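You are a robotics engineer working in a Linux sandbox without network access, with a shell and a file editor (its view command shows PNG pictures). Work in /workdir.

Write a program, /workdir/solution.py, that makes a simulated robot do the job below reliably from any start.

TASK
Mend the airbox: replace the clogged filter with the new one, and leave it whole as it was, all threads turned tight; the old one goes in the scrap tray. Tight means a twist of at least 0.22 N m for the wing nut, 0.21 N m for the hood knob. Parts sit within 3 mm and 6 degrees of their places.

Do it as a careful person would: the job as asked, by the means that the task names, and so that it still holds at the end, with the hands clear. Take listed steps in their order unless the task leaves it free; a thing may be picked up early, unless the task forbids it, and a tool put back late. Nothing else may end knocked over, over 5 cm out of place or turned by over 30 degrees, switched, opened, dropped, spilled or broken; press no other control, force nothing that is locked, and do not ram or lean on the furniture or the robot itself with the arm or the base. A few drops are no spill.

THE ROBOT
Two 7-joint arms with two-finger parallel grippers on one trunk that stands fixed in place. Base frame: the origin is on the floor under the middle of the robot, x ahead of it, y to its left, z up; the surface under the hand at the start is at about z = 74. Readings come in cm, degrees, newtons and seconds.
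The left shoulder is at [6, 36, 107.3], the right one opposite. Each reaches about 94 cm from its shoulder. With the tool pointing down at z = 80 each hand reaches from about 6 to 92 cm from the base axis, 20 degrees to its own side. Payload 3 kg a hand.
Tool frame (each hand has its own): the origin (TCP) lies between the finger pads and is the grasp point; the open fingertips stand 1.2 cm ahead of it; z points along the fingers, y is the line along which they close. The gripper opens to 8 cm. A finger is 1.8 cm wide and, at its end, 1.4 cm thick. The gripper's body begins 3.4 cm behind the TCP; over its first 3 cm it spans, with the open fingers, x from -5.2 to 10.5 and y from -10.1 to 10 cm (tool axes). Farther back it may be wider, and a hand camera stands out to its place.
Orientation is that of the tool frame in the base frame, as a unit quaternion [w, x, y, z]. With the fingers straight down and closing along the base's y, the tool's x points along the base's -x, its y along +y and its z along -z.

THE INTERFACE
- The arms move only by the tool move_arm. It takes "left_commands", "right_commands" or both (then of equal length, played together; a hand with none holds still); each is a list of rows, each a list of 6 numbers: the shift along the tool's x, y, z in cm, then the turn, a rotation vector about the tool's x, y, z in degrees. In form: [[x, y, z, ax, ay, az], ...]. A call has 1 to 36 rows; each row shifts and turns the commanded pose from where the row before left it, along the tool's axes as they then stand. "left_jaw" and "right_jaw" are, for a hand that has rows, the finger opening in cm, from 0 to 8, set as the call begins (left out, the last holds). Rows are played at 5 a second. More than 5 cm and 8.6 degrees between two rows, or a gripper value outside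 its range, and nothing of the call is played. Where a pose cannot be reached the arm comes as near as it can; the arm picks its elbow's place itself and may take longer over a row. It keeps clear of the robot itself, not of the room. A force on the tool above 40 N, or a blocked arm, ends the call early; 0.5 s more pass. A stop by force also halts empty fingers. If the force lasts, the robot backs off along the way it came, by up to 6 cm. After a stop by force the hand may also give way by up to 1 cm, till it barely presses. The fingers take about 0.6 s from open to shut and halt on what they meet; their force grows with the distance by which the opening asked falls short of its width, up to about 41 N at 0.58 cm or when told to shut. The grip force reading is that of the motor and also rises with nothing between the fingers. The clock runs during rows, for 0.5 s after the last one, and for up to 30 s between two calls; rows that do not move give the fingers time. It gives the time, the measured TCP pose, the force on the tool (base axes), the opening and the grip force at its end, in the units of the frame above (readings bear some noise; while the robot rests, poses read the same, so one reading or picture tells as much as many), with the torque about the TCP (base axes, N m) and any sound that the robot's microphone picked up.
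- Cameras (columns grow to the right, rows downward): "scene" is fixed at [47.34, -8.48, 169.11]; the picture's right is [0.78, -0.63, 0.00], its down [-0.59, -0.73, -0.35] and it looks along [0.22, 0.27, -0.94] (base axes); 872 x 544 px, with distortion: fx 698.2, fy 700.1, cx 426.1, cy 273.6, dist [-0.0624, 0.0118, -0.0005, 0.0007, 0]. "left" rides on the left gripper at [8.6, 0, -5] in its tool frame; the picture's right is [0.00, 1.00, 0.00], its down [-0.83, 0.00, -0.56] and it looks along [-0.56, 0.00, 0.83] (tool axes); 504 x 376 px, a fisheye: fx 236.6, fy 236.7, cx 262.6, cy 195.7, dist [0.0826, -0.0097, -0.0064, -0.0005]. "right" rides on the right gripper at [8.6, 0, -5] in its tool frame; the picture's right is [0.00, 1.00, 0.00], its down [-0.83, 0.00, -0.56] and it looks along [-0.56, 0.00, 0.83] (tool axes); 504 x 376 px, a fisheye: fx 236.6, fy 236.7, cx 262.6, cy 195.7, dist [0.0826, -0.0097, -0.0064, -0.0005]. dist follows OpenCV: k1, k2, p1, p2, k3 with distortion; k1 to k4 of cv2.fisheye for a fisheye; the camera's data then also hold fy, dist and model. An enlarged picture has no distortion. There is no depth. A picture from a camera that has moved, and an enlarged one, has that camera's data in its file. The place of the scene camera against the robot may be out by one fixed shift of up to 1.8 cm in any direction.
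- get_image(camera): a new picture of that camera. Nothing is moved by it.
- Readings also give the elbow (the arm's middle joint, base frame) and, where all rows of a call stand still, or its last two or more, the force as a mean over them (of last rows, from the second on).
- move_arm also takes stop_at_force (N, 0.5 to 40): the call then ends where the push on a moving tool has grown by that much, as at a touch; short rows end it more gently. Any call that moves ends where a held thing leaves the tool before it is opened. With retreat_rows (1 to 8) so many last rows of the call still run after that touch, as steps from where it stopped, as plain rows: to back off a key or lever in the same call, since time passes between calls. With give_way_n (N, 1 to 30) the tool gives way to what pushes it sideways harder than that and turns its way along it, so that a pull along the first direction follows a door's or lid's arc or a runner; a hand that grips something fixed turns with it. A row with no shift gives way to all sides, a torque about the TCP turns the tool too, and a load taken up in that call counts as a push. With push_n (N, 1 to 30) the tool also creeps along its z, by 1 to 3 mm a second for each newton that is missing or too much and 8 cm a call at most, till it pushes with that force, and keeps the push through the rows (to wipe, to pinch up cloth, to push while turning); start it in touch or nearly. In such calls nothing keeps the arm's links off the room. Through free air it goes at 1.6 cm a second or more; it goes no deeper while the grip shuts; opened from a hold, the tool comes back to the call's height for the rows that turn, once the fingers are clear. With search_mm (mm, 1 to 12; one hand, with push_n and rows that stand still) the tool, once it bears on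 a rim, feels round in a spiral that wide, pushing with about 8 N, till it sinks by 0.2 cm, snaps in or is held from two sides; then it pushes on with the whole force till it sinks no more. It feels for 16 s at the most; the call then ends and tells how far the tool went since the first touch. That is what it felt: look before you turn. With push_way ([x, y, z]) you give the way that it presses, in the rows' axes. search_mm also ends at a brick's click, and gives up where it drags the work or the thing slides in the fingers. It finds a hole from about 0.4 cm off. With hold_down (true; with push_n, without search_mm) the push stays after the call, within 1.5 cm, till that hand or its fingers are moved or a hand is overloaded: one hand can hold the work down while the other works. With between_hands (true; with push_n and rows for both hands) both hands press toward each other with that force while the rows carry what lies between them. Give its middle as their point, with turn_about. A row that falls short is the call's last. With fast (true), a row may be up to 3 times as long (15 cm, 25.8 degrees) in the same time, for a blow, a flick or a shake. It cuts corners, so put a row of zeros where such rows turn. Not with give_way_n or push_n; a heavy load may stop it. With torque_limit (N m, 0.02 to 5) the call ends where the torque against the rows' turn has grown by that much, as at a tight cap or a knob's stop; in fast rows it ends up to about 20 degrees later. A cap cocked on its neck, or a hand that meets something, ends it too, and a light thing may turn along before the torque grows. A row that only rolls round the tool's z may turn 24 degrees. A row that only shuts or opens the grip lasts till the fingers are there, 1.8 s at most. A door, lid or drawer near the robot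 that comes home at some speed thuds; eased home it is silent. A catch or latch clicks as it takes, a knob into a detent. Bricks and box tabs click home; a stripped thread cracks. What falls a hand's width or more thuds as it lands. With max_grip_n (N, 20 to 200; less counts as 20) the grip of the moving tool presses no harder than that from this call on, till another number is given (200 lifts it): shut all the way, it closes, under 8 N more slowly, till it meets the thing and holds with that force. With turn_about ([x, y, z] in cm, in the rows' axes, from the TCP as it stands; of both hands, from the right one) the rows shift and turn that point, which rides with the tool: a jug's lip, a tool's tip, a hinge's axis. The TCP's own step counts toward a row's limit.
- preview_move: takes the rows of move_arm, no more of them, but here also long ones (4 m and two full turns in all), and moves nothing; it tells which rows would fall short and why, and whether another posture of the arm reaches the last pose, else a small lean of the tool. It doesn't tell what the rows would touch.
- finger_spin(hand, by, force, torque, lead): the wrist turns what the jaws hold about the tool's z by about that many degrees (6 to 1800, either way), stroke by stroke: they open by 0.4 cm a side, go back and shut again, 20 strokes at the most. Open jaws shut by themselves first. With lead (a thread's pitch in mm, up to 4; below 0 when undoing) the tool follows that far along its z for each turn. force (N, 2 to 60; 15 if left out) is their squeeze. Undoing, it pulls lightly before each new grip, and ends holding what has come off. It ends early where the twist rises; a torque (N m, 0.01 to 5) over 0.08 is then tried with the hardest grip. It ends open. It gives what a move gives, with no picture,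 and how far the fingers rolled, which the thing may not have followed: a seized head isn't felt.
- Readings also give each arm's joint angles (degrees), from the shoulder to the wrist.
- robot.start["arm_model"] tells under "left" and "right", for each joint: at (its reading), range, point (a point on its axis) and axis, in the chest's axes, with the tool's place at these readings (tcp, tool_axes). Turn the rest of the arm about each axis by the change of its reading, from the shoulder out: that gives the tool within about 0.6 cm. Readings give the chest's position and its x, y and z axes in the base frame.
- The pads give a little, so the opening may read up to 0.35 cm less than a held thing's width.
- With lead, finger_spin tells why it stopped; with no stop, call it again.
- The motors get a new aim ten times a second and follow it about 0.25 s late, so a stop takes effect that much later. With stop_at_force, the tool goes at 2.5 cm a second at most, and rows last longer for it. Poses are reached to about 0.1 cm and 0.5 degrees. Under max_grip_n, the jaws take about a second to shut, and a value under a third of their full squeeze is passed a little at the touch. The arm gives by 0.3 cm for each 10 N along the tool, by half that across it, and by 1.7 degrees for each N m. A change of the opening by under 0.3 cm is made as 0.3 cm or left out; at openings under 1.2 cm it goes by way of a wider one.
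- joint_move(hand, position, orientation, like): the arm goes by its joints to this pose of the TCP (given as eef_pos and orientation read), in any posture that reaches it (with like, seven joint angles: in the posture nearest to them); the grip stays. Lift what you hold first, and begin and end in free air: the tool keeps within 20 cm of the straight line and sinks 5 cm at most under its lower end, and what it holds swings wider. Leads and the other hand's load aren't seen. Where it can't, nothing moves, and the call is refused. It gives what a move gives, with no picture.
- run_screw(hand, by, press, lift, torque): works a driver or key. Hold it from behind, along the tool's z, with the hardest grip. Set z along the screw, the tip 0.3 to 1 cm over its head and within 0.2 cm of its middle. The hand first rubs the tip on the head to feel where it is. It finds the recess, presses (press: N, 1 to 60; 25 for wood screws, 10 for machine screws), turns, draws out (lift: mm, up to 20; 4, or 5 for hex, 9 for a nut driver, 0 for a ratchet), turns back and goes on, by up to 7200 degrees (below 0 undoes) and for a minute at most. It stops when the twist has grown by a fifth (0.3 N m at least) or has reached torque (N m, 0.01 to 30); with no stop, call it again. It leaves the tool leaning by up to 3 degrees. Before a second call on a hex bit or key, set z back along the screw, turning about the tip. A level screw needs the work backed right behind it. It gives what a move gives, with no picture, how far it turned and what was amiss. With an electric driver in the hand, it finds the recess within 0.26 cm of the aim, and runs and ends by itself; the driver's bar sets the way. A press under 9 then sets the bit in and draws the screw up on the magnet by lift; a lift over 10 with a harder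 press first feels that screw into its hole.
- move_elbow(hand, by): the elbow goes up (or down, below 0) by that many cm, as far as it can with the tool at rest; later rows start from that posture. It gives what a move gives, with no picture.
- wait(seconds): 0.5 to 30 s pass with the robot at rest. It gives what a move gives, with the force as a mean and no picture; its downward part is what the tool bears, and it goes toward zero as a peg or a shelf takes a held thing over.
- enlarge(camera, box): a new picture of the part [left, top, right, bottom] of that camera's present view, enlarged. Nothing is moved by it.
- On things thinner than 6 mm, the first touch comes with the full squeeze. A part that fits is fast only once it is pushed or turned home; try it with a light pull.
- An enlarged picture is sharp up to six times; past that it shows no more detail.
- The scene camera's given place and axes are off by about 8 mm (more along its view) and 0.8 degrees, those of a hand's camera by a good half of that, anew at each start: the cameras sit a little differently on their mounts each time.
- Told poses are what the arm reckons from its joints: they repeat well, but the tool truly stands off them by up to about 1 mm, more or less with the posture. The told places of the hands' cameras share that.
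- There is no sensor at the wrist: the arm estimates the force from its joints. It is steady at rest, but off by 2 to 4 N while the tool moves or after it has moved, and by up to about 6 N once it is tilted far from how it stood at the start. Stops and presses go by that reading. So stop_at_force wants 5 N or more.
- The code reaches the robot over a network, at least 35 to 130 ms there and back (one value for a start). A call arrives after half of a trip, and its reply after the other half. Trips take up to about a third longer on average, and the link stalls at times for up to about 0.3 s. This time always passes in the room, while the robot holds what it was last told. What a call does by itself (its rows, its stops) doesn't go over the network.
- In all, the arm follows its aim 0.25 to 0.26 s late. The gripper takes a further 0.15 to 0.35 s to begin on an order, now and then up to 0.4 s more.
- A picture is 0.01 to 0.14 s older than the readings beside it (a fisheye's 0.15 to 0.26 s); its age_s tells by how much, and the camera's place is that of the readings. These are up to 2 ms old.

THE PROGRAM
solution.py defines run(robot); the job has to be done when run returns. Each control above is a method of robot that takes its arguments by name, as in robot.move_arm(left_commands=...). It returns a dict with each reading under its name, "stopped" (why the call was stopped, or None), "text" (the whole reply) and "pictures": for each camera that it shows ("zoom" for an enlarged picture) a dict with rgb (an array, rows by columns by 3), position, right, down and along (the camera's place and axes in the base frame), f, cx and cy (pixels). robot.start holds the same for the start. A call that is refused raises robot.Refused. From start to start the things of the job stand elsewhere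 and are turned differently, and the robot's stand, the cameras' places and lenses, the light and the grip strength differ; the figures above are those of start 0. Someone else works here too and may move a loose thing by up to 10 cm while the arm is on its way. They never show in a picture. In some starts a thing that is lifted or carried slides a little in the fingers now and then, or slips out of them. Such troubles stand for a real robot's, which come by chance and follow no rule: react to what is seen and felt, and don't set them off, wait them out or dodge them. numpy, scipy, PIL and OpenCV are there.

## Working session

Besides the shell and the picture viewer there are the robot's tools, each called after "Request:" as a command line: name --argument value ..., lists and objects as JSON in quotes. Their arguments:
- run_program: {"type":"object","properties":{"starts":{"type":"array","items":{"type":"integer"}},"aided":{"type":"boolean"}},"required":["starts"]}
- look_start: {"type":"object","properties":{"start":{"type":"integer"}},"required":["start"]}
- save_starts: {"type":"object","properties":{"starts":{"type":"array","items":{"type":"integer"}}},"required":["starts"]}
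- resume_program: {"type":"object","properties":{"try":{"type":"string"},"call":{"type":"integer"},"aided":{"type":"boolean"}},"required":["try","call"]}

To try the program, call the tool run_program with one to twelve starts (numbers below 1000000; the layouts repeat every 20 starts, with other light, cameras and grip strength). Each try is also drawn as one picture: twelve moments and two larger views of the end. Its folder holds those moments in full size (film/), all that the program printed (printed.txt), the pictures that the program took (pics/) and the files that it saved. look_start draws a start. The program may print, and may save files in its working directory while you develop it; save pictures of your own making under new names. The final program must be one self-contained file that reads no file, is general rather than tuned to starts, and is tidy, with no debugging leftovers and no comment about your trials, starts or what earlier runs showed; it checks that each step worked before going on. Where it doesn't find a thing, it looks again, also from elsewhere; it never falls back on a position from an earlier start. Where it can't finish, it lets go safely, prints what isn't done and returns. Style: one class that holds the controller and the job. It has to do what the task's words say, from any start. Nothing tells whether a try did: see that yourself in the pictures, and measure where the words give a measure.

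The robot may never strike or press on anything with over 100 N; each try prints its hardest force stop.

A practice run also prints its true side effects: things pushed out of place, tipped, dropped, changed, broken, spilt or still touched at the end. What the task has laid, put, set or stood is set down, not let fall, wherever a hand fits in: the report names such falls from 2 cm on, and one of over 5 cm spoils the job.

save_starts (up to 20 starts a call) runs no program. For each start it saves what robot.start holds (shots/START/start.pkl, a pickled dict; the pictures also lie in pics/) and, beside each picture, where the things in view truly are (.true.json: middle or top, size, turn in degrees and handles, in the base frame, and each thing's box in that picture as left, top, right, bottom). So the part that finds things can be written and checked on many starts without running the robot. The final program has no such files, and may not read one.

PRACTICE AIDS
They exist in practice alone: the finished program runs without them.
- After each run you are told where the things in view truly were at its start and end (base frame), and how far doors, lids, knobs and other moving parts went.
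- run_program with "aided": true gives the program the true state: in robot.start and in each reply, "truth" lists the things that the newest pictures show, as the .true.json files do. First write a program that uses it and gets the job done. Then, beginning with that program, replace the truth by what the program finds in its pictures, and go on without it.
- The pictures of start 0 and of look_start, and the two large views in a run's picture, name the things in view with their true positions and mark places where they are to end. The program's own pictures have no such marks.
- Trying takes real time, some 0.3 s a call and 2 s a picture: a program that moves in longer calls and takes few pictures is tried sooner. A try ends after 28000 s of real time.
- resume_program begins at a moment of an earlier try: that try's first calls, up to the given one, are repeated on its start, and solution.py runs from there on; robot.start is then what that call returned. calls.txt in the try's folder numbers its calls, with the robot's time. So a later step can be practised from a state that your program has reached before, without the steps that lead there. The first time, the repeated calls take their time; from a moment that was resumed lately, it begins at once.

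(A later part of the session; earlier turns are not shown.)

```bash
cd /workdir; cat src/b_vision.py
```

```text
# Pictures. A body is a (shape, pose) pair; a shot is a picture with its camera's pose and its edges.

def camera_pose(picture):
    left, _, right = np.linalg.svd(np.array([picture['right'], picture['down'], picture['along']]).T)
    pose = frame(picture['position'])
    pose[:3, :3] = left @ right
    return pose


def project(picture, camera, points):
    local = (points - camera[:3, 3]) @ camera[:3, :3]
    if picture.get('model') == 'fisheye':
        across = np.hypot(local[..., 0], local[..., 1]) + 1e-9
        angle = np.arctan2(across, local[..., 2])
        scale = angle * np.polyval([*picture['dist'][::-1], 1], angle ** 2) / across
    else:
        scale = 1 / np.maximum(local[..., 2], 1e-3)
    focal = [picture['f'], picture.get('fy', picture['f'])]
    return local[..., :2] * scale[..., None] * focal + [picture['cx'], picture['cy']]


def point_seen(picture, pixel, height):
    """Where the ray through a pixel of a whole picture meets a level plane."""
    lens = np.array([[picture['f'], 0, picture['cx']], [0, picture['fy'], picture['cy']], [0, 0, 1]])
    undistort = cv2.fisheye.undistortPoints if picture['model'] == 'fisheye' else cv2.undistortPoints
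    camera = camera_pose(picture)
    ray = camera[:3, :3] @ np.r_[undistort(np.array([[pixel]], float), lens, np.array(picture['dist'])).ravel(), 1]
    return camera[:3, 3] + ray * (height - camera[2, 3]) / ray[2]


def red_patches(picture):
    """The middles of the red patches in a picture, first those most surrounded by the green of the board."""
    red, green, blue = np.log(cv2.GaussianBlur(picture['rgb'].astype(np.float32), (0, 0), 1.5) + 12).transpose(2, 0, 1)
    count, labels, stats, middles = cv2.connectedComponentsWithStats(np.uint8((red - green > 0.5)
                                                                              & (blue - green > -0.3)))
    ranked = []
    for label in range(1, count):
        if stats[label, cv2.CC_STAT_AREA] >= 150:
            ring = (cv2.dilate(np.uint8(labels == label), np.ones((41, 41))) > 0) & (labels != label)
            ranked.append((np.mean((red - green)[ring] < -0.04), label))
    return [middles[label] for _, label in sorted(ranked, reverse=True)]


def tints_at(picture, camera, grid):
    """Brightness, redness and blueness at a grid of points, on scales at which shade matters little."""
    pixels = project(picture, camera, grid).astype(np.float32)
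    rgb = cv2.remap(picture['rgb'], pixels, None, cv2.INTER_LINEAR, borderMode=cv2.BORDER_REPLICATE)
    red, green, blue = np.log(rgb + 20.0).transpose(2, 0, 1)
    return np.dstack([(red + green + blue) / 3, 4 * (red - green), 4 * (blue - green)])


def tinted_spots(picture, camera, grid, levels, bodies, thing):
    """Places of a grid that look more like a thing than like their level of the floor; level 0 is the board."""
    free = np.uint8(picture['rgb'].max(2) > 3)
    for shape, pose in bodies:
        corners = np.clip(project(picture, camera, apply(pose, shape.hull)), -2000, 2000)
        cv2.fillConvexPoly(free, cv2.convexHull(corners.astype(np.int32)), 0)
    pixels = project(picture, camera, grid).astype(np.float32)
    seen = cv2.remap(cv2.erode(free, np.ones((5, 5))), pixels, None, cv2.INTER_NEAREST) > 0
    if not np.any(seen & (levels == 0)):
        return []
    tints, odd = cv2.GaussianBlur(tints_at(picture, camera, grid), (0, 0), 0.7), np.zeros(seen.shape)
    for level in np.unique(levels[seen]):
        area = seen & (levels == level)
        odd[area] = norm(tints[area] - np.median(tints[area], axis=0), axis=1)
    unlike = norm(tints - np.median(tints[seen & (levels == 0)], axis=0) - thing.tint, axis=2)
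    like, size = np.maximum(odd - unlike, 0) / (odd + unlike + 0.2), thing.shape.radius / norm(grid[0, 1] - grid[0, 0])
    answer, spots = cv2.GaussianBlur(like, (0, 0), 0.4 * size) - cv2.GaussianBlur(like, (0, 0), 1.2 * size), []
    while len(spots) < 4 and answer.max() > 0.02:
        row, column = np.unravel_index(answer.argmax(), answer.shape)
        spots.append(grid[row, column])
        cv2.circle(answer, (int(column), int(row)), int(1.3 * size), 0, -1)
    return spots


def best_tinted(shots, thing, poses, count, board_grid):
    """Those of many poses at which the shots show the tints most like a thing's."""
    inner = 0.85 * thing.shape.points[::len(thing.shape.points) // 40] + 0.15 * thing.shape.centre
    points, unlike = np.array([apply(pose, inner) for pose in poses]), 0
    for shot in shots:
        board = np.median(tints_at(shot.picture, shot.camera, board_grid), axis=(0, 1))
        unlike += norm(tints_at(shot.picture, shot.camera, points) - board - thing.tint, axis=2).mean(1)
    return [poses[index] for index in np.argsort(unlike)[:count]]


def make_shot(picture, camera, screens):
    """Screens are bodies that hide things in this picture alone."""
    image = cv2.GaussianBlur(np.log(picture['rgb'].astype(np.float32) + 25), (0, 0), 1.1)
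    grey = image.mean(2, keepdims=True)
    image = np.dstack([grey, 1.5 * (image - grey)])
    dx, dy = cv2.Sobel(image, -1, 1, 0) / 8, cv2.Sobel(image, -1, 0, 1) / 8
    xx, xy, yy = (dx * dx).sum(2), (dx * dy).sum(2), (dy * dy).sum(2)
    angle, strength = np.arctan2(2 * xy, xx - yy) / 2, 1e4 * np.sqrt(np.hypot(2 * xy, xx - yy))
    lines = cv2.Canny(np.int16(strength * np.cos(angle)), np.int16(strength * np.sin(angle)), 70, 140, L2gradient=True)
    distances = [cv2.distanceTransform(np.uint8((lines == 0) | (np.cos(2 * angle - k * np.pi / 6) < 0.8)),
                                       cv2.DIST_L2, 3) for k in range(12)]
    return SimpleNamespace(picture=picture, camera=camera, screens=screens, tensor=np.dstack([xx, xy, yy]),
                           distances=np.array(distances), size=np.array(xx.shape[::-1]))


def hidden(eye, points, bodies):
    """Which of the points lie behind a face of one of the bodies."""
    covered = np.zeros(len(points), bool)
    for shape, pose in bodies:
        start = apply(inv(pose), eye)
        rays, quads = apply(inv(pose), points) - start, shape.quads - start
        depth = (quads[:, 0] * shape.normals).sum(1)
        front = depth < 0
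        walls = np.cross(np.roll(quads[front], -1, 1), quads[front]).reshape(-1, 3)
        through = ((rays @ walls.T).reshape(len(rays), front.sum(), 4) > -1e-9).all(2)
        rays = rays * (1 - 0.06 / norm(rays, axis=1, keepdims=True))
        covered |= (through & (rays @ shape.normals[front].T < depth[front])).any(1)
    return covered


def outline(shot, shape, pose, others, gap):
    """Points, `gap` pixels apart, on the edges of a shape that a shot should show; rims count more than creases."""
    eye = shot.camera[:3, 3]
    front = ((apply(inv(pose), eye) - shape.edges[:, :1]) * shape.sides).sum(2) > 0
    rim = front[:, 0] != front[:, 1]
    shown = rim | front.all(1) & shape.sharp
    edges, rim = apply(pose, shape.edges[shown]), rim[shown]
    run = np.diff(project(shot.picture, shot.camera, edges), axis=1)[:, 0]
    lengths = np.minimum(norm(run, axis=1), 800) + 1e-9
    along = np.arange(gap / 2, lengths.sum(), gap)
    index = np.searchsorted(np.cumsum(lengths), along)
    share = ((np.cumsum(lengths)[index] - along) / lengths[index])[:, None]
    points = edges[index, 0] * share + edges[index, 1] * (1 - share)
    pixels = project(shot.picture, shot.camera, points)
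    normals = run[index, ::-1] * [1, -1] / (norm(run[index], axis=1, keepdims=True) + 1e-9)
    seen = (pixels > 3).all(1) & (pixels < shot.size - 4).all(1)
    seen[seen] = ~hidden(eye, points[seen], [(shape, pose), *others, *shot.screens])
    return SimpleNamespace(points=points[seen], pixels=pixels[seen], normals=normals[seen],
                           weights=np.where(rim[index][seen], 1, 0.4),
                           grain=max(1, shot.picture['f'] / norm(apply(pose, shape.centre) - eye) / 50))


def best_change(shots, shape, guess, pivot, others, changes):
    """Of many changes of a pose, the one that brings its outline nearest to like edges, and how near (0 to 1)."""
    turns = Rotation.from_rotvec(changes[:, 3:], degrees=True).as_matrix()
    merit = np.zeros(len(changes))
    for shot in shots:
        line = outline(shot, shape, changed(guess, pivot, changes[0]), others, 10)
        if len(line.points) < 6:
            continue
        points = apply(inv(pivot @ nudge(changes[0])), line.points) @ turns.transpose(0, 2, 1) + changes[:, None, :3]
        pixels = project(shot.picture, inv(pivot) @ shot.camera, points)
        blur = 2 + 0.12 * np.median(norm(pixels - pixels[0], axis=2))
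        columns, rows = np.clip(np.round(pixels).astype(int), 0, shot.size - 1).transpose(2, 0, 1)
        way = np.round(np.arctan2(line.normals[:, 1], line.normals[:, 0]) * 12 / np.pi).astype(int) % 12
        merit += 1 / (1 + (shot.distances[way, rows, columns] / blur) ** 2) @ line.weights / line.weights.sum()
    return merit.max() / len(shots), changes[merit.argmax()]


def edge_misses(shot, line, blur):
    """How far the picture's edge lies from each outline point, the weight of that, and how well all match."""
    if np.sum(line.weights == 1) < 6:
        return np.zeros(len(line.points)), np.zeros(len(line.points)), 0
    blur = blur * line.grain
    steps = np.arange(-int(3 * blur) - 2, int(3 * blur) + 3)
    probes = np.float32(line.pixels[:, None] + steps[:, None] * line.normals[:, None])
    xx, xy, yy = cv2.remap(shot.tensor, probes, None, cv2.INTER_LINEAR).transpose(2, 0, 1)
    nx, ny = line.normals.T[..., None]
    across = xx * nx * nx + 2 * xy * nx * ny + yy * ny * ny
    strength = np.sqrt(np.maximum(across - 4 * (xx + yy - across), 0))
    before, middle, after = strength[:, :-2], strength[:, 1:-1], strength[:, 2:]
    place = steps[1:-1] + np.clip((after - before) / np.maximum(4 * middle - 2 * before - 2 * after, 1e-9), -0.5, 0.5)
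    pull = (middle > before) * (middle >= after) * middle ** 2 / (middle ** 2 + 0.012 ** 2)
    pull = pull * np.exp(-0.5 * (place / blur) ** 2)
    total = pull.sum(1)
    return ((pull * place).sum(1) / (total + 1e-9), line.weights * total / (total + 0.25) / (12 * blur ** 2),
            pull.max(1)[line.weights == 1].mean())


def edge_slopes(shot, line, pivot):
    """How each outline point moves across its edge as the shape shifts and turns in the axes of a pivot."""
    moved = [project(shot.picture, shot.camera, apply(changed(np.eye(4), pivot, 1e-3 * unit), line.points))
             for unit in np.eye(6)]
    return 1e3 * ((np.array(moved) - line.pixels) * line.normals).sum(2).T


def polish(shots, shape, guess, pivot, others, spread, change):
    """Least squares fit of an outline, from a change that is nearly right; gives the match (0 to 1) and the pose."""
    for blur in (5, 3.5, 2.5, 2, 1.5, 1.5):
        stiffness, matches = np.diag(1 / np.square(spread)), []
        push = -stiffness @ change
        for shot in shots:
            line = outline(shot, shape, changed(guess, pivot, change), others, 6)
            slopes = edge_slopes(shot, line, frame(change[:3] @ pivot[:3, :3].T) @ pivot)
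            misses, weights, match = edge_misses(shot, line, blur)
            stiffness += slopes.T @ (slopes * weights[:, None])
            push += slopes.T @ (misses * weights)
            matches.append(match)
        change = change + np.linalg.solve(stiffness, push)
    return np.mean(matches), changed(guess, pivot, change)


def fit(shots, shape, guesses, spread, others, pivot=None):
    """The best match of a shape near any of the guessed poses, and its pose.

    Spread is the likely error of a guess as shift and turn: in the base's axes about the shape's centre, or in
    those of a given pivot.
    """
    chance, span = np.random.default_rng(0), 2.5 * np.array(spread)
    trials = [SimpleNamespace(guess=guess, pivot=frame(apply(guess, shape.centre)) if pivot is None else pivot,
                              change=np.zeros(6)) for guess in guesses]
    for scale, count, keep in ((1, 2000, 4), (0.3, 600, 2), (0.1, 400, 1)):
        for trial in trials:
            steps = np.r_[np.zeros((1, 6)), scale * span * chance.uniform(-1, 1, (count, 6))]
            trial.merit, trial.change = best_change(shots, shape, trial.guess, trial.pivot, others,
                                                    np.clip(trial.change + steps, -span, span))
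        trials = sorted(trials, key=lambda trial: -trial.merit)[:keep * max(3, len(guesses) // 30)]
    return max((polish(shots, shape, trial.guess, trial.pivot, others, spread, trial.change) for trial in trials),
               key=lambda result: result[0])


def best_of(sightings, enough):
    """The best (match, pose) up to the first that matches well enough; a later one has to be clearly better."""
    best = 0, None
    for match, pose in sightings:
        if match > best[0] + 0.03:
            best = match, pose
        if best[0] > enough:
            break
    return best


def hood_screens(pose):
    """What hides parts of the hood on the closed airbox."""
    return [(KNOB, pose @ frame((0, 0, 7.9))), (BASE, pose @ frame((0, 0, -4.2)))]


def calibrate(shots, guess, height_spread):
    """How a camera sits off its told place, and the hood's pose, from shots of the closed airbox from all sides."""
    spread = np.array([0.4, 0.4, 0.4, 0.45, 0.45, 0.45, 2, 2, height_spread, 0.3, 0.3, 5])
    pivot = frame(apply(guess, HOOD.centre))
    seen = [fit([shot], HOOD, [guess], (1, 1, 0.7, 0.5, 0.5, 2), []) for shot in shots]

    def misses(change):
        points = apply(changed(guess, pivot, change[6:]), HOOD.hull[::2])
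        return np.concatenate([change / spread] + [
            (project(shot.picture, shot.camera @ nudge(change[:6]), points)
             - project(shot.picture, shot.camera, apply(pose, HOOD.hull[::2]))).ravel() * match / 6
            for shot, (match, pose) in zip(shots, seen)])

    change = least_squares(misses, np.zeros(12), loss='soft_l1').x
    for blur in (4, 3, 2, 1.5, 1.5):
        stiffness, matches, pose = np.diag(1 / spread ** 2), [], changed(guess, pivot, change[6:])
        push = -stiffness @ change
        for told in shots:
            shot = SimpleNamespace(**{**vars(told), 'camera': told.camera @ nudge(change[:6])})
            line = outline(shot, HOOD, pose, hood_screens(pose), 6)
            slopes = np.c_[-edge_slopes(shot, line, shot.camera), edge_slopes(shot, line, pivot)]
            errors, weights, match = edge_misses(shot, line, blur)
            stiffness += slopes.T @ (slopes * weights[:, None])
            push += slopes.T @ (errors * weights)
            matches.append(match)
        change = change + np.linalg.solve(stiffness, push)
    return np.mean(matches), nudge(change[:6]), changed(guess, pivot, change[6:])
```

```bash
cd /workdir; sed -n 1,400p src/c_job.py
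```

```text
# The job

BOARD_TOP = 75.4            # about; the true height is felt
STUD_TIP = 13.0             # above the board
LEAFLET_FOOT, LEAFLET_SLOPE = 12, 2.1  # behind the airbox
PARKED_JOINTS = [0, -30, 0, 150, 0, 60, 0]
MEETING_JOINTS = [25, -15, 0, 145, 95, 55, -45]
SHOULDER = np.array([6, 36, 107.3])
UPPER_ARM, FOREARM, WRIST_RADIUS = 32.7, 39.3, 7.5
YAW_WINDOW = 122            # the wrist turns this far to either side of its middle
GOOD_MATCH, SURE_MATCH, CLEAR_MATCH = 0.42, 0.64, 0.78
TIGHT = 0.55                # N m as read, which is up to 0.2 off
TOUCH = 6                   # N
EMPTY = 0.15                # opening of fingers that have shut on nothing
ATTEMPTS = 16


def make_thing(name, shape, tint=None, seat=0, period=180, width=0, opening=0, grip=0, lean=0, ahead=0,
               thread_top=None, pitch=0, pinches=()):
    """Its tint is given against the board's. Seat and thread_top are heights of its foot on the airbox. It looks the
    same after a turn by period.

    It is usually held across its y, `grip` above its foot and `ahead` toward the camera, with the tool at that lean.
    Pinches are for a part that lies awkwardly: each is a pose whose y runs from finger to finger, and a width.
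    """
    rests = resting_poses(shape) if seat else [np.eye(4)]
    return SimpleNamespace(pose=None, last_seen=None, fallen=False, **locals())


def make_grasp(kind, pose, width, opening, effort=0, slack=0):
    """Kind is 'usual', 'pinch' or 'rough' (the part may turn as the fingers close). Pose is in the part's axes.

    Slack is how much nearer to other things than planned the hand may come.
    """
    return SimpleNamespace(**locals())


class AirboxJob:
    def __init__(self, robot):
        self.robot = robot
        self.readings = robot.start
        self.right, self.left = self.hands = [self.make_hand('right', 1), self.make_hand('left', -1)]
        self.board = frame((0, 0, BOARD_TOP))
        self.base_seen_by = None
        self.blocked_spots = []
        self.failed_tools = []
        self.chance = np.random.default_rng(0)
        self.base = make_thing('airbox base', BASE)
        self.nest = make_thing('nest', NEST)
        self.tray = make_thing('scrap tray', TRAY, (-0.2, -0.65, 0.95))
        self.knob = make_thing(
            'hood knob', KNOB, (-0.57, 0.5, 0.15), seat=12.1, period=60, width=2.93, opening=5, grip=1.45,
            thread_top=12.6, pitch=0.08, pinches=[(frame((0, 0, 1.08)), 2.93), (frame((0, 0, 1.08), 30), 3.17)])
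        self.hood = make_thing(
            'hood', HOOD, (-0.3, 2.8, -0.1), seat=4.2, width=5.77, opening=8, grip=5.8,
            pinches=[(frame((x, 0, z)), 5.77) for x in (-1.6, 0, 1.6) for z in (1.6, 6.3)]
            + [(frame((4.65, 0, -0.3), turn), 0.55) for turn in (-90, 90)])
        self.nut = make_thing(
            'wing nut', NUT, (-0.28, 0.8, -1.2), seat=10.0, width=3.28, opening=5, grip=1.42, thread_top=10.55,
            pitch=0.09, pinches=[(frame((0, 0, 1.05)), 3.28), (frame((0, 0, 0.45), 90), 1.4)])
        self.plate = make_thing(
            'retaining plate', PLATE, (0.1, 0.5, 0), seat=8.4, width=1.9, opening=3.2, grip=2.05,
            pinches=[(frame((0, 0, 1.15)), 1.9), (frame((0, 0, 1.15), 90), 3.96)]
            + [(frame((x, 0, 0.57)), 4.16) for x in (-1.4, 1.4)])
        self.old, self.new = (make_thing(
            name, FILTER, tint, seat=4.2, width=4.34, opening=6.5, grip=3.7, lean=-25, ahead=1.2,
            pinches=[(frame((x, 0, 3.2)), 4.34) for x in (-1.8, 0, 1.8)]
            + [(frame((2.4, y, 2.3), roll=roll), 4.6) for y in (-1.1, 1.1) for roll in (-90, 90)])
            for name, tint in (('old filter', (-0.37, 1.3, -1)), ('new filter', (-0.26, 1.65, -1.9))))
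        self.things = [self.base, self.nest, self.tray, self.knob, self.hood, self.nut, self.plate, self.old, self.new]

    def run(self):
        steps = [('find the airbox', self.survey),
                 ('find the scrap tray', self.find, self.tray),
                 ('find the new filter', self.find, self.new),
                 *[(f'take off the {part.name}', self.set_aside, part)
                   for part in (self.knob, self.hood, self.nut, self.plate)],
                 ('put the old filter in the tray', self.scrap),
                 *[(f'fit the {part.name}', self.mount, part) for part in (self.new, self.plate, self.nut)],
                 ('tighten the wing nut', self.tighten, self.nut),
                 *[(f'fit the {part.name}', self.mount, part) for part in (self.hood, self.knob)],
                 ('tighten the hood knob', self.tighten, self.knob),
                 ('check that the old filter is still in the tray', self.scrap)]
        try:
            while steps:
                self.persist(*steps[0])
                steps.pop(0)
            print('Done: the airbox has its new filter and is closed tight; the old filter is in the tray.')
        except (RuntimeError, self.robot.Refused) as trouble:
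            print(f'Stopped: {trouble}. Not done:', ', '.join(step[0] for step in steps))
        self.withdraw()

    def persist(self, words, step, *arguments):
        """Repeat a step until it reports that it sees its work done."""
        for _ in range(ATTEMPTS):
            try:
                for hand in self.hands:
                    if hand.stuck:
                        self.park(hand)
                if step(*arguments):
                    return
            except InterruptedError as trouble:
                print(f'Trying again to {words}: {trouble}.')
        raise RuntimeError(f'could not {words}')

    def withdraw(self):
        """Set down what is still held and take both hands clear."""
        for hand in self.hands:
            for action in (self.set_down, self.park):
                try:
                    action(hand)
                except (InterruptedError, RuntimeError, self.robot.Refused) as trouble:
                    print(f'The {hand.name} hand could not withdraw: {trouble}.')

    # Steps

    def survey(self):
        """Find the airbox, and learn from it how the hand cameras sit and how high the board is."""
        guess = self.sight_hood()
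        hands = sorted(self.hands, key=lambda hand: -norm(hand.shoulder - guess[:3, 3]))
        orbits = [self.orbit(hand, guess) for hand in hands]
        match, _, pose = calibrate(orbits[-1], guess, 1)
        if match < GOOD_MATCH:
            raise InterruptedError('the hood was not seen clearly')
        pose = frame([*pose[:2, 3], self.feel_hood_top(hands[-1], pose) - 7.9], yaw_of(pose))
        for hand, shots in zip(hands, orbits):
            match, error, seen = calibrate(shots, pose, 0.02)
            if match < GOOD_MATCH:
                raise InterruptedError(f'the {hand.name} camera did not show the hood clearly')
            hand.camera_error = hand.camera_error @ error
        self.board = frame(seen[:3, 3] - [0, 0, self.hood.seat], wrap(yaw_of(seen) + 90, 180))
        self.base.pose = self.nest.pose = self.board @ frame(yaw=90)
        for part in (self.old, self.plate, self.nut, self.hood, self.knob):
            part.pose = self.base.pose @ frame((0, 0, part.seat))
        return True

    def set_aside(self, part):
        return self.bring(part, self.free_places, self.stands_aside)

    def scrap(self):
        if not self.loaded():
            self.find(self.tray)
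        return self.bring(self.old, self.tray_places, self.lies_in_tray)

    def mount(self, part):
        return self.bring(part, self.seat_places, self.sits_on_airbox)

    def tighten(self, part):
        if not self.mount(part):
            return False
        hand = self.nearest_hand(self.base.pose[:3, 3])
        room = self.height(part) - part.seat
        felt_tight = self.screw_down(hand, part, 360 * room / part.pitch + 900)
        self.find(part)
        return felt_tight and self.sits_on_airbox(part) and self.height(part) < part.seat + 0.17

    def bring(self, part, places, arrived):
        """Look whether a part has arrived; if it has not, or has only fallen there, take it to one of the places."""
        if not self.loaded():
            self.find(part)
            if arrived(part) and not (part.fallen and self.plan(part, places(part))):
                return True
            if not (self.take(part, places) or self.take_obstacle(part, lambda: self.plan(part, places(part)))
                    or self.push_out(part) or self.take_obstacle(part, lambda: self.best_push(part))):
                raise InterruptedError(f'no hand can take the {part.name} as it lies')
        hand = self.loaded()
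        if hand:
            self.deliver(hand, places if hand.load is part else self.free_places)
        return False

    def take(self, part, places):
        """Take up a part, or else loosen it on its thread; tells whether a hand could get at it."""
        option = self.plan(part, places(part))
        if not option:
            return False
        hand, grasp = option
        if places == self.seat_places and grasp.kind == 'usual' and self.base_seen_by is not hand:
            self.locate_base(hand, self.views(hand, self.base, self.base.pose))
        if not part.thread_top or not self.on_stud(part):
            self.pick(hand, part, grasp)
        elif self.height(part) < part.thread_top - 0.25:
            self.loosen(hand, part)
        else:
            self.take_off_thread(hand, part)
        if hand.load:
            self.lift(hand)
        return True

    def take_obstacle(self, part, way):
        """Take up a loose part without which there would be a way to move another; tells whether there is one."""
        for other in self.standing(part):
            if other.seat and not self.over_airbox(other.pose):
                pose, other.pose = other.pose, None
                helps, other.pose = way(), pose
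                if helps and self.find(other) and self.take(other, self.free_places):
                    self.blocked_spots.append(pose[:3, 3])
                    return True
        return False

    def deliver(self, hand, places):
        """Take the held part to one of the places or, failing that, a step nearer to them."""
        part = hand.load
        if self.best_place(hand, part, hand.grasp, places(part) + self.free_places(part))[1] is None:
            hand = self.hand_over(hand)
        goal = self.best_place(hand, part, hand.grasp, places(part))[1]
        if goal is None or not (self.seat if self.over_airbox(goal) else self.put)(hand, goal):
            self.set_down(hand)

    # Where things are and where they may go. A place is an (effort, pose) pair.

    def loaded(self):
        return next((hand for hand in self.hands if hand.load), None)

    def standing(self, *apart):
        """The things whose places are known, apart from some and from those in the hands."""
        apart = [*apart, self.right.load, self.left.load]
        return [thing for thing in self.things if thing.pose is not None and not any(thing is other for other in apart)]

    def bodies_near(self, thing, place):
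        held = [(hand.load.shape, self.held(hand)) for hand in self.hands if hand.load and hand.load is not thing]
        return [body for body in held + [(other.shape, other.pose) for other in self.standing(thing)]
                if norm(body[1][:2, 3] - place[:2]) < 16]

    def height(self, part):
        return part.pose[2, 3] - self.board[2, 3]

    def over_airbox(self, pose):
        return norm(pose[:2, 3] - self.base.pose[:2, 3]) < 4.5 and pose[2, 3] > self.board[2, 3] + 3

    def on_stud(self, part):
        return (norm(offset(self.base.pose, part.pose)[:2]) < 0.4 and tilt_of(part.pose) < 20
                and part.seat - 0.4 < self.height(part) < STUD_TIP - 0.15)

    def sits_on_airbox(self, part):
        if part.thread_top:
            return self.on_stud(part) and self.height(part) < part.thread_top + 0.25 and tilt_of(part.pose) < 8
        return (norm(offset(self.base.pose, part.pose)[:2]) < 0.27 and abs(self.height(part) - part.seat) < 0.2
                and abs(wrap(yaw_of(part.pose) - yaw_of(self.base.pose), 180)) < 5 and tilt_of(part.pose) < 3)

    def floor(self, points):
        """The height of the table, the board or the tray's floor under some points."""
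        x, y, _ = np.moveaxis(apply(inv(self.board), points), -1, 0)
        return self.board[2, 3] + np.where((np.abs(x + 4.5) < 15) & (np.abs(y) < 32), 0.4 * self.over_tray(points), -1.4)

    def over_tray(self, points):
        return self.tray.pose is not None and (np.abs(apply(inv(self.tray.pose), points)[..., :2]) < [6.7, 5.2]).all(-1)

    def over_floor(self, points):
        """How far the lowest of some points is above what lies under it."""
        return np.min(points[:, 2] - self.floor(points))

    def stands_aside(self, part):
        return (tilt_of(part.pose) < 5 and self.height(part) < 0.3 and not self.over_tray(part.pose[:3, 3])
                and norm(offset(self.base.pose, part.pose)[:2]) > 5 + 0.6 * part.shape.radius)

    def lies_in_tray(self, part):
        points = apply(part.pose, part.shape.hull)
        return self.over_tray(points).all() and self.over_floor(points) < 0.4

    def seat_places(self, part):
        """On the stud, and best turned as the part was found there."""
        if part.thread_top:
            return [(0, self.base.pose @ frame((0, 0, part.thread_top), turn)) for turn in range(0, 360, 30)]
        return [(effort, self.base.pose @ frame((0, 0, part.seat), turn))
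                for effort, turn in ((0, 0), (6 * (part is not self.new), 180))]

    def tray_places(self, part):
        places = [(0, self.tray.pose @ frame((0, 0, 0.4), turn)) for turn in range(0, 360, 30)]
        return places + (self.lying(part, part.pose, places) if tilt_of(part.pose) > 60 else [])

    def free_places(self, part):
        """Upright on the board, near the airbox but with room round them for a hand: the best in each area."""
        others = self.standing(part, self.nest)

        def crowding(spot):
            if any(norm(spot - taken) < 9 for taken in [self.board[:3, 3], *self.blocked_spots[-3:]]):
                return np.inf
            total = 0.1 * norm(spot - self.base.pose[:3, 3])
            for other in others:
                big = [thing.shape is HOOD or thing.shape is FILTER for thing in (part, other)]
                wanted = 19 if self.hood is part or self.hood is other else 14 if any(big) else 8.5
                distance = norm(spot[:2] - other.pose[:2, 3])
                if other is self.base or self.over_airbox(other.pose):
                    wanted = (17 if big[0] else 11) * (other is self.base)
                elif distance < 0.9 * (part.shape.radius + other.shape.radius):
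                    return np.inf
                elif other is self.tray:
                    wanted = 8 + 1.3 * part.shape.radius
                total += max(0, wanted - distance)
            return total

        spots = [min((apply(self.board, np.array([x, y, 0])) for y in area), key=crowding)
                 for x in (-11.5, -6, 0) for area in np.arange(-25, 26, 2.5).reshape(7, 3)]
        return [(0.4 * effort, frame(spot, turn)) for spot, effort in zip(spots, map(crowding, spots))
                for turn in range(0, 360, 30) if effort < np.inf]

    def lying(self, part, pose, places):
        """The same places, for a part that lies as it does at this pose."""
        lying = frame(-np.r_[apply(pose, part.shape.centre)[:2], lowest(part.shape, pose)]) @ pose
        return [(effort, place @ lying) for effort, place in places]

    # Choosing hands and grasps

    def nearest_hand(self, place):
        return min(self.hands, key=lambda hand: norm(hand.shoulder - place))

    def other(self, hand):
        return self.left if hand is self.right else self.right

    def middle_yaw(self, hand, place):
        x, y = place[:2] - hand.shoulder[:2]
        return np.degrees(np.arctan2(y, x)) + 45 * hand.side

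    def aim_for(self, hand, tool):
        return aim_of(tool, self.middle_yaw(hand, tool[:3, 3]))

    def wrist(self, hand, tool):
        """The middle of the wrist, which stands off the tool's axis toward the shoulder."""
        toward = apply(inv(tool), hand.shoulder)[:2]
        return apply(tool, np.r_[8.8 * toward / norm(toward), -20.7])

    def stretch(self, hand, tool):
        """How much nearer the tool would have to be for the arm to reach it."""
        return norm(self.wrist(hand, tool) - hand.shoulder) - 71.3

    def wrist_bend(self, hand, tool):
        """The angle from the forearm in toward the tool; the wrist turns over where this comes near zero."""
        arm = self.wrist(hand, tool) - hand.shoulder
        length, level = norm(arm), norm(arm[:2])
        elbow = np.arccos(np.clip((length ** 2 + FOREARM ** 2 - UPPER_ARM ** 2) / (2 * length * FOREARM), -1, 1))
        outward = np.arctan2(tool[:2, 2] @ arm[:2] / level, -tool[2, 2])
        return 78 + np.degrees(np.arctan2(arm[2], level) - elbow - outward)

    def effort(self, hand, part, grasp, pose):
        """How awkward it is for a hand to hold a part that is at this pose; infinite where it cannot."""
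        tool = pose @ grasp.pose
        if tool[2, 2] > 0.2 or self.over_floor(apply(tool, hand_points(grasp.opening))) < 0.05 - grasp.slack:
            return np.inf
        aim = self.aim_for(hand, tool)
        if (abs(aim[3] - self.middle_yaw(hand, aim)) > YAW_WINDOW + 5 * min(grasp.slack, 1)
                or norm(aim[:2] - self.parking(self.other(hand))[:2]) < 28):
            return np.inf
        way = [tool, tool_pose(drawn_back(aim, 5)), tool_pose(at_height(aim, self.clear_height(tool, part, pose)))]
        stretch = max(self.stretch(hand, point) for point in way)
        if stretch > min(grasp.slack, 0.3):
            return np.inf
        gap = min(self.room(hand, part, grasp, pose, point) for point in way[:2])
        if gap < 0.25 - grasp.slack:
            return np.inf
        failures = sum(norm(tool[:3, 3] - other[:3, 3]) < 1 and np.abs(tool[:3, :3].T @ other[:3, :3]).trace() > 2.92
                       for other in self.failed_tools)
        return (2 * max(0, 2 - gap) + 0.2 * max(0, stretch + 8) + 0.15 * max(0, 10 - self.wrist_bend(hand, tool))
                + 0.01 * abs(aim[3]) + 0.02 * (abs(aim[4]) + abs(aim[5])) + 8 * failures)

    def room(self, hand, part, grasp, pose, tool):
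        """How far hand and wrist stay from all round a part. On the airbox, a usual grasp need only miss the stud."""
        things = self.standing(part)
        if grasp.kind == 'usual' and self.over_airbox(pose):
            gaps = hand_gaps(tool, grasp.opening, apply(self.base.pose, np.array([[0, 0, STUD_TIP]])))
            if gaps[:2].min() < 0.4 or gaps[2:].min() < 0:
                return -0.5
            things = [thing for thing in things if thing is not self.base and not self.over_airbox(thing.pose)]
        points = np.vstack([apply(thing.pose, thing.shape.points) for thing in things])
        wrist = self.wrist(hand, tool)
        x, _, z = apply(inv(self.board) @ tool, hand_points(grasp.opening)).T
        return min(hand_gaps(tool, grasp.opening, points).min(), norm(points - wrist, axis=1).min() - WRIST_RADIUS,
                   wrist[2] - self.board[2, 3] - WRIST_RADIUS,
                   np.min((z + 1.4 - LEAFLET_SLOPE * (x - LEAFLET_FOOT))[x > LEAFLET_FOOT], initial=3))

    def grasps(self, part, pose):
        """The usual grasps of a part, and those by its pinches when it is at this pose."""
        grasps = []
        for turn in range(0, 360, part.period):
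            for lean in (part.lean, part.lean + 25, part.lean - 15):
                tool = frame(yaw=turn) @ tool_pose([-part.ahead, 0, part.grip, 0, lean, 0])
                grasps.append(make_grasp('usual', tool, part.width, part.opening, 3 * (lean != part.lean)))
            for pinch, width in part.pinches:
                grasps += self.leaning_grasps('pinch', part, pose, pose @ frame(yaw=turn) @ pinch, width)
        return grasps

    def rough_grasps(self, part):
        """Grasps across the middle of a part, whichever way it lies."""
        for turn in range(0, 360, 15):
            pinch = frame(apply(part.pose, part.shape.centre), turn)
            width = round(2 * np.abs(apply(inv(pinch) @ part.pose, part.shape.hull)[:, 1]).max(), 1)
            if width < 6.5:
                yield from self.leaning_grasps('rough', part, part.pose, pinch, width)

    def leaning_grasps(self, kind, part, pose, pinch, width):
        """The grasps at a pinch that lies about level in which only the pads touch the part."""
        yaw, slope = np.degrees(np.arctan2(-pinch[0, 1], pinch[1, 1])), abs(pinch[2, 1])
        for lean, rise in itertools.product(range(-30, 51, 10), (0, 0.35, 0.7, 0.95)):
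            if slope < 0.45 and rise * np.sin(np.radians(abs(lean))) < 0.62:
                tool = inv(pose) @ tool_pose([*pinch[:2, 3], pinch[2, 3] + rise, yaw, lean, 0])
                gaps = hand_gaps(tool, width, part.shape.points)
                if gaps[:2].min() > -0.12 - 0.5 * slope and gaps[2:].min() > 0.3:
                    yield make_grasp(kind, tool, width, min(width + 1.8, 8), 10 + 2 * rise + 8 * slope)

    def easiest(self, options, added):
```

```bash
cd /workdir; sed -n 400,760p src/c_job.py
```

```text
    def easiest(self, options, added):
        """The least effort and its option, of (effort, option) pairs to which a function adds more effort."""
        best = np.inf, None
        for effort, option in sorted(options, key=lambda pair: pair[0]):
            if effort < best[0]:
                best = min(best, (effort + added(option), option), key=lambda pair: pair[0])
        return best

    def best_place(self, hand, part, grasp, places):
        """The easiest of some places, with the hand's effort added."""
        return self.easiest([place for place in places if grasp.kind == 'usual' or not self.over_airbox(place[1])],
                            lambda pose: self.effort(hand, part, grasp, pose))

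    def second_grasps(self, part):
        """The grasps in which a part can be stood upright."""
        return [grasp for grasp in self.grasps(part, np.eye(4))
                if apply(grasp.pose, hand_points(grasp.opening))[:, 2].min() > 0.1]

    def best_second(self, first, seconds):
        """(effort, grasp) of the second grasp with which the other hand best takes a part over from the first."""
        def added(second):
            gap = min(hand_gaps(inv(b.pose) @ a.pose, a.opening, hand_points(b.opening, 6)).min()
                      for a, b in ((first, second), (second, first)))
            return np.inf if gap < 0.3 else 3 * max(0, 1.5 - gap) + 3 * (1 + second.pose[2, 2])

        facing = [(first.pose[:3, 2] @ second.pose[:3, 2], second) for second in seconds if first.kind != 'rough']
        return self.easiest([(second.effort + 8 * (1 + cos), second) for cos, second in facing if cos < -0.3], added)

    def plan(self, part, places):
        """The hand and grasp that take a part to one of the places, unless the part or all places are hemmed in.

        At need they first stand it on a free place, pass it to the other hand, or lay it where there is more room.
        """
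        def takes(grasps):
            return [(grasp.effort + self.effort(hand, part, grasp, part.pose), (hand, grasp))
                    for grasp in grasps for hand in self.hands]

        def to(goals):
            return lambda option: self.best_place(option[0], part, option[1], goals)[0]

        grasps, seconds, free = self.grasps(part, part.pose), self.second_grasps(part), self.free_places(part)
        firm = takes(grasps)
        option = self.easiest(firm, to(places))[1]
        usual = [(hand, grasp) for grasp in grasps for hand in self.hands if grasp.kind == 'usual']
        if option or min(map(to(places), usual)) == np.inf:
            return option
        return (self.easiest(firm, to(free))[1]
                or self.easiest(firm, lambda option: self.best_second(option[1], seconds)[0])[1]
                or self.easiest(firm + takes(self.rough_grasps(part)), to(self.lying(part, part.pose, free)))[1])

    def pushes(self, part):
        """(effort, (hand, aim, stroke)) for pushing a part with shut fingers, without crowding it any further."""
        centre, radius = apply(part.pose, part.shape.centre), part.shape.radius
        others = np.vstack([apply(thing.pose, thing.shape.points) for thing in self.standing(part)])
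        height = max(self.floor(centre) + 1.7, highest(part.shape, part.pose) - 2.4)
        for way in range(0, 360, 30):
            track = frame([*centre[:2], height], way)
            path = apply(track, np.outer(range(8), [1, 0, 0]))
            room = norm(others[:, :2] - path[:, None, :2], axis=2).min(1)
            x, y, _ = apply(inv(self.board), path[-1])
            if (room.min() < min(room[0], radius) - 0.3 or self.floor(path).max() > self.floor(centre)
                    or abs(x + 5) > 13 or abs(y) > 40):
                continue
            for hand, beside, yaw, lean in itertools.product(self.hands, (0, -0.55, 0.55, -1, 1), range(0, 360, 30),
                                                             (0, -10, -20, 20, 40)):
                aim = np.r_[apply(track, np.array([-radius - 1.7, beside * radius, 0])), yaw, lean, 0]
                yield (max(0, 10 - room[-1]) + 0.3 * (x + 18) + 3 * abs(beside) - self.floor(path[-1]) + height,
                       (hand, self.aim_for(hand, tool_pose(aim)), 9 * track[:3, 0]))

    def best_push(self, part):
        """The easiest push in which the fingers meet the part and the hand meets nothing else."""
        def added(push):
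            hand, aim, stroke = push
            grasp = make_grasp('rough', inv(part.pose) @ tool_pose(aim), 0, 0, slack=0.2)
            poses = [frame(share * stroke) @ part.pose for share in (0, 0.3, 0.6, 1)]
            gaps = np.array([hand_gaps(inv(part.pose) @ pose @ grasp.pose, 0, part.shape.points) for pose in poses[:3]])
            if gaps[0].min() < 0.2 or gaps[:, :2].min() > -0.25:
                return np.inf
            return max(self.effort(hand, part, grasp, pose) for pose in poses)

        return None if self.over_airbox(part.pose) else self.easiest(self.pushes(part), added)[1]

    # Handling

    def held(self, hand):
        """The pose of the held part."""
        return self.measured(hand) @ inv(hand.grasp.pose)

    def pick(self, hand, part, grasp):
        tool = part.pose @ grasp.pose
        aim = self.aim_for(hand, tool)
        top = max(highest(part.shape, part.pose), self.board[2, 3] + STUD_TIP * self.over_airbox(part.pose))
        self.failed_tools.append(tool)
        self.travel(hand, drawn_back(aim, (top + 3 - aim[2]) / max(-tool[2, 2], 0.7)), grasp.opening)
        match, pose = fit([self.look(hand, part, part.pose)], part.shape, [part.pose], (0.3, 0.3, 0.05, 0.5, 0.5, 3),
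                          self.bodies_near(part, aim))
        if match < 0.75 * GOOD_MATCH or norm(pose[:3, 3] - part.pose[:3, 3]) > 0.35:
            raise InterruptedError(f'the {part.name} is no longer where it was')
        self.approach(hand, aim)
        self.grip(hand, part, grasp)
        self.failed_tools.pop()

    def push_out(self, part):
        """Push a part to where there is more room; tells whether there was a way."""
        push = self.best_push(part)
        if push:
            hand, aim, stroke = push
            self.travel(hand, drawn_back(aim, 5), 0)
            self.approach(hand, aim)
            part.pose = None
            self.move(hand, np.r_[aim[:3] + stroke, aim[3:]], pace=0.4, stop_at_force=TOUCH + 2)
        return bool(push)

    def approach(self, hand, aim):
        self.settle(hand)
        if self.move(hand, aim, pace=0.4, stop_at_force=TOUCH + 2) and norm(hand.aim[:3] - aim[:3]) > 0.4:
            raise InterruptedError('the hand touched something on its way in')
        self.settle(hand)

    def grip(self, hand, part, grasp):
        """Close the fingers, which draw the part into their middle."""
        width = self.set_jaws(hand, 0)
        if width < EMPTY or abs(width - grasp.width) > {'usual': 0.3, 'pinch': 0.4, 'rough': np.inf}[grasp.kind]:
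            self.set_jaws(hand, grasp.opening)
            raise InterruptedError(f'the fingers did not close squarely on the {part.name}')
        pose = inv(part.pose) @ self.measured(hand)
        pose = pose @ frame((0, offset(pose, grasp.pose)[1], 0))
        hand.load, hand.grasp, part.fallen = part, make_grasp(grasp.kind, pose, width, grasp.opening, slack=0.3), False

    def release(self, hand):
        hand.load.pose, hand.load = self.held(hand), None
        self.set_jaws(hand, hand.grasp.opening)

    def lift(self, hand):
        """Draw the held part up until it is clear of the stud and of all else."""
        pose = self.held(hand)
        if self.over_airbox(pose):
            self.base_seen_by = None
        elif hand.grasp.kind != 'usual':
            self.move(hand, drawn_back(hand.aim, 2.5), pace=0.6)
        height = self.clear_height(self.measured(hand), hand.load, self.held(hand))
        self.move(hand, at_height(hand.aim, height), pace=0.6 if self.over_airbox(pose) else 2)

    def check_hold(self, hand):
        """See how the part sits in the fingers."""
        part, tool, guess = hand.load, self.measured(hand), self.held(hand)
        shot = self.look(hand, part, guess)
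        play = np.array([0.2, 0.03, 0.2, 0.7, 4, 0.7] if hand.grasp.kind == 'usual' else [0.2, 0.1, 0.2, 5, 6, 5])
        for spread in (play, 3 * play):
            match, pose = fit([shot], part.shape, [guess], spread, self.bodies_near(part, tool[:3, 3]), tool)
            if match > GOOD_MATCH:
                hand.grasp.pose = inv(pose) @ tool
                return

    def lower(self, hand, goal):
        """Lower the held part toward a pose until it touches; gives the aim at which it would be there."""
        self.check_hold(hand)
        aim = self.aim_for(hand, goal @ hand.grasp.pose)
        self.move(hand, at_height(aim, max(hand.aim[2], aim[2] + 0.8)), pace=0.5)
        self.settle(hand)
        if hand.aim[2] < aim[2] + 2 or not self.move(hand, at_height(aim, aim[2] + 1.8), pace=0.4, stop_at_force=TOUCH):
            self.move(hand, at_height(aim, aim[2] - 0.6), pace=0.15, stop_at_force=TOUCH)
        return aim

    def seat(self, hand, goal):
        """Thread the held part over the stud, feeling round for the way in; tells whether it went home."""
        part = hand.load
        self.travel(hand, self.aim_for(hand, frame([*goal[:2, 3], self.board[2, 3] + STUD_TIP + 1.2], yaw_of(goal))
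                                       @ hand.grasp.pose))
        for reach, way in [(0, 0)] + [(0.23, way) for way in (0, 180, 60, 240, 120, 300)]:
            aim = self.lower(hand, frame(apply(frame(yaw=way), np.array([reach, 0, 0]))) @ goal)
            if hand.aim[2] > aim[2] + 0.12:
                self.move(hand, at_height(hand.aim, aim[2] - 0.6), pace=0.1, stop_at_force=2 * TOUCH)
            short = hand.aim[2] - aim[2]
            if short < 0.2 or part is self.nut and goal[2, 3] + short < self.board[2, 3] + STUD_TIP - 0.6:
                self.release(hand)
                return True
            self.move(hand, at_height(hand.aim, hand.aim[2] + 0.9), pace=0.3)
        self.lift(hand)
        return False

    def put(self, hand, goal, leeway=0.6):
        """Set the held part down, unless it meets something higher up; tells whether it did."""
        self.travel(hand, self.aim_for(hand, frame((0, 0, 4)) @ goal @ hand.grasp.pose))
        if self.lower(hand, goal)[2] > hand.aim[2] - leeway:
            self.release(hand)
            return True
        self.blocked_spots.append(goal[:3, 3])
        return False

    def set_down(self, hand):
        """Stand the held part on a free place of the board or, if this hand cannot, lay it there as best it can."""
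        part = hand.load
        for leeway in (0.6, 0.6, 2, np.inf):
            if not hand.load:
                return
            hand.grasp.slack, free = leeway / 2, self.free_places(part)
            for places in (free, self.lying(part, part.pose, free), self.lying(part, self.held(hand), free)):
                goal = self.best_place(hand, part, hand.grasp, places)[1]
                if goal is not None:
                    self.put(hand, goal, leeway)
                    break

    def hand_over(self, giver):
        """Pass the held part to the other hand, which can then stand it upright; gives the hand that holds it."""
        taker, part, seconds = self.other(giver), giver.load, self.second_grasps(giver.load)
        if self.best_second(giver.grasp, seconds)[1]:
            self.park(taker)
            self.park(giver)
            self.check_hold(giver)
        grasp = self.best_second(giver.grasp, seconds)[1]
        if not grasp:
            return giver
        self.set_jaws(taker, grasp.opening)
        giver.stuck = taker.stuck = True
        try:
            if any(self.swing(giver, pose @ giver.grasp.pose, MEETING_JOINTS)
                   and self.swing(taker, pose @ grasp.pose @ frame((0, 0, -10)), MEETING_JOINTS)
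                   for pose in self.meetings(giver, part, grasp)):
                part.pose = self.held(giver)
                self.approach(taker, np.r_[(part.pose @ grasp.pose)[:3, 3], taker.aim[3:]])
                self.grip(taker, part, grasp)
                self.release(giver)
        except InterruptedError as trouble:
            if not self.loaded():
                raise
            print(f'The {part.name} was not handed over: {trouble}.')
        finally:
            for hand in sorted(self.hands, key=lambda hand: bool(hand.load)):
                self.move(hand, drawn_back(hand.aim, 6), pace=1.5, must_arrive=False)
        self.park(giver)
        self.park(taker)
        return self.loaded()

    def meetings(self, giver, part, grasp):
        """Poses of the held part at which the hands face each other, first those that have both point down or ahead."""
        tools = [giver.grasp.pose, grasp.pose]
        facing = np.eye(4)
        facing[:3, :3] = Rotation.align_vectors([0, giver.side, 0], tools[0][:3, 2] - tools[1][:3, 2])[0].as_matrix()
        poses = [frame((54, self.board[1, 3] - 4, 106), pitch=turn) @ facing @ frame(-part.shape.centre)
                 for turn in range(0, 360, 30)]
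        return sorted(poses, key=lambda pose: sum((pose @ tool)[:3, 2] @ [-0.5, 0, 1] + 0.3 * (pose @ tool)[0, 0]
                                                  for tool in tools))

    # Threads

    def grip_to_turn(self, hand, part, way, to_carry=False):
        """Take a part on its thread at the start of a stroke (way 1 undoes, -1 tightens); gives the stroke's end.

        The wing nut is turned by its hub, which bears more twist, and carried by its wing tips.
        """
        by_hub = part is self.nut and not to_carry
        middle = self.middle_yaw(hand, self.base.pose[:3, 3])
        first = middle - way * YAW_WINDOW
        yaw = first + way * ((way * (yaw_of(part.pose) + 90 * by_hub - first)) % part.period)
        aim = np.r_[part.pose[:2, 3], part.pose[2, 3] + part.grip, yaw, 0, 0]
        if norm(hand.aim[:3] - aim[:3]) > 0.6:
            self.travel(hand, at_height(aim, self.board[2, 3] + STUD_TIP + 3.5), part.opening)
            self.approach(hand, aim)
        else:
            self.move(hand, aim)
        self.grip(hand, part, make_grasp('usual', inv(part.pose) @ tool_pose(aim), 1.4 if by_hub else part.width,
                                         part.opening))
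        return middle + way * YAW_WINDOW

    def twist(self, hand, yaw, spin=20, **limits):
        """Turn the held part to a yaw of the hand, rising or sinking with its thread; gives the angle turned."""
        part, before = hand.load, hand.aim[3]
        foot = self.height(part)
        rise = np.clip(foot + (yaw - before) / 360 * part.pitch, min(foot, part.seat), max(foot, part.thread_top)) - foot
        self.move(hand, np.r_[part.pose[:2, 3], hand.aim[2] + rise, yaw, 0, 0], spin=spin, **limits)
        turned = hand.aim[3] - before
        part.pose = frame([*part.pose[:2, 3], part.pose[2, 3] + rise * turned / (yaw - before + 1e-9)],
                          yaw_of(part.pose) + turned)
        return turned

    def end_stroke(self, hand):
        hand.load = None
        self.set_jaws(hand, hand.grasp.opening)

    def loosen(self, hand, part):
        """Turn a part up to about the top of its thread."""
        while self.height(part) < part.thread_top - 0.01:
            self.twist(hand, self.grip_to_turn(hand, part, 1))
            self.end_stroke(hand)

    def take_off_thread(self, hand, part):
        """Turn a part off the last of its thread and keep hold of it."""
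        to_go = 360 * max(part.thread_top - self.height(part), 0) / part.pitch + 300
        while to_go > -1500:
            to_go -= self.twist(hand, self.grip_to_turn(hand, part, 1, to_carry=True))
            if to_go <= 0 and self.comes_free(hand, self.hood if part is self.knob else self.plate):
                return
            self.end_stroke(hand)
        raise InterruptedError(f'the {part.name} does not come off its thread')

    def comes_free(self, hand, below):
        """Lift the held part a little; if the part below rises with it, lower it again."""
        start, heights = hand.aim, []
        for rise in (0, 0.5):
            self.move(hand, at_height(start, start[2] + rise), pace=0.15)
            _, pose = fit([self.look(hand, below, below.pose)], below.shape, [below.pose],
                          (0.1, 0.1, 0.25, 0.3, 0.3, 2), self.bodies_near(below, start))
            heights.append(pose[2, 3])
        if heights[1] - heights[0] < 0.17:
            return True
        self.move(hand, start, pace=0.15)
        return False

    def screw_down(self, hand, part, most):
        """Turn a part down its thread, by `most` degrees at most; tells whether the twist rose to tight."""
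        while most > 0:
            end = self.grip_to_turn(hand, part, -1)
            near_seat = self.height(part) < part.seat + 0.2
            most += self.twist(hand, end, spin=8 if near_seat else 20, torque_limit=0.45)
            while hand.aim[3] > end + 7 and self.reading(hand, 'torque')[2] < TIGHT:
                most += self.twist(hand, hand.aim[3] - 7)
            tight = self.reading(hand, 'torque')[2] >= TIGHT
            self.end_stroke(hand)
            if tight:
                return True
        return False

    # Seeing

    def picture(self, camera):
        self.call('wait', seconds=0.5)
        return self.call('get_image', camera=camera)['pictures'][camera]

    def fingers(self, hand):
        tool, half = self.measured(hand), self.reading(hand, 'grip_width') / 2
        return [(FINGER, tool @ frame(yaw=turn) @ frame((0, half, 0))) for turn in (0, 180)]

    def zoom(self, hand, centre, radius):
        """An enlarged shot of a ball's worth of space."""
        self.call('wait', seconds=0.5)
        camera = self.measured(hand) @ hand.mount @ hand.camera_error
        pixels = project(hand.lens, camera, centre + radius * np.r_[camera[:3, :2].T, -camera[:3, :2].T])
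        size = np.array(hand.lens['rgb'].shape[1::-1]) - 1
        half = np.clip(np.ptp(pixels, axis=0).max() / 2, 42, size[1] // 2)
        middle = np.clip((pixels.min(0) + pixels.max(0)) / 2, half, size - half)
        box = [int(edge) for edge in np.r_[middle - half, middle + half]]
        picture = self.call('enlarge', camera=hand.name, box=box)['pictures']['zoom']
        told = self.measured(hand) @ hand.mount
        return make_shot(picture, told @ hand.camera_error @ inv(told) @ camera_pose(picture), self.fingers(hand))

    def look(self, hand, thing, pose):
        return self.zoom(hand, apply(pose, thing.shape.centre), thing.shape.radius + 1.2)

    def above(self, hand, place, height, yaw):
        """An aim over a place, or as near to that as the arm reaches."""
        aim = np.r_[place[:2], self.board[2, 3] + height, yaw, 0, 0]
        back = hand.shoulder[:2] - aim[:2]
        aim[:2] += back / norm(back) * 1.1 * max(0, self.stretch(hand, tool_pose(aim)) + 1)
        return aim

    def views(self, hand, thing, pose, height=17.5):
        """Two shots from different sides of a thing that is expected at a pose, from where it is least hidden."""
        centre = apply(pose, thing.shape.centre)
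        points, others = apply(pose, thing.shape.points), self.bodies_near(thing, centre)
        middle, height = self.middle_yaw(hand, centre), max(height, points[:, 2].max() - self.board[2, 3] + 3)
```

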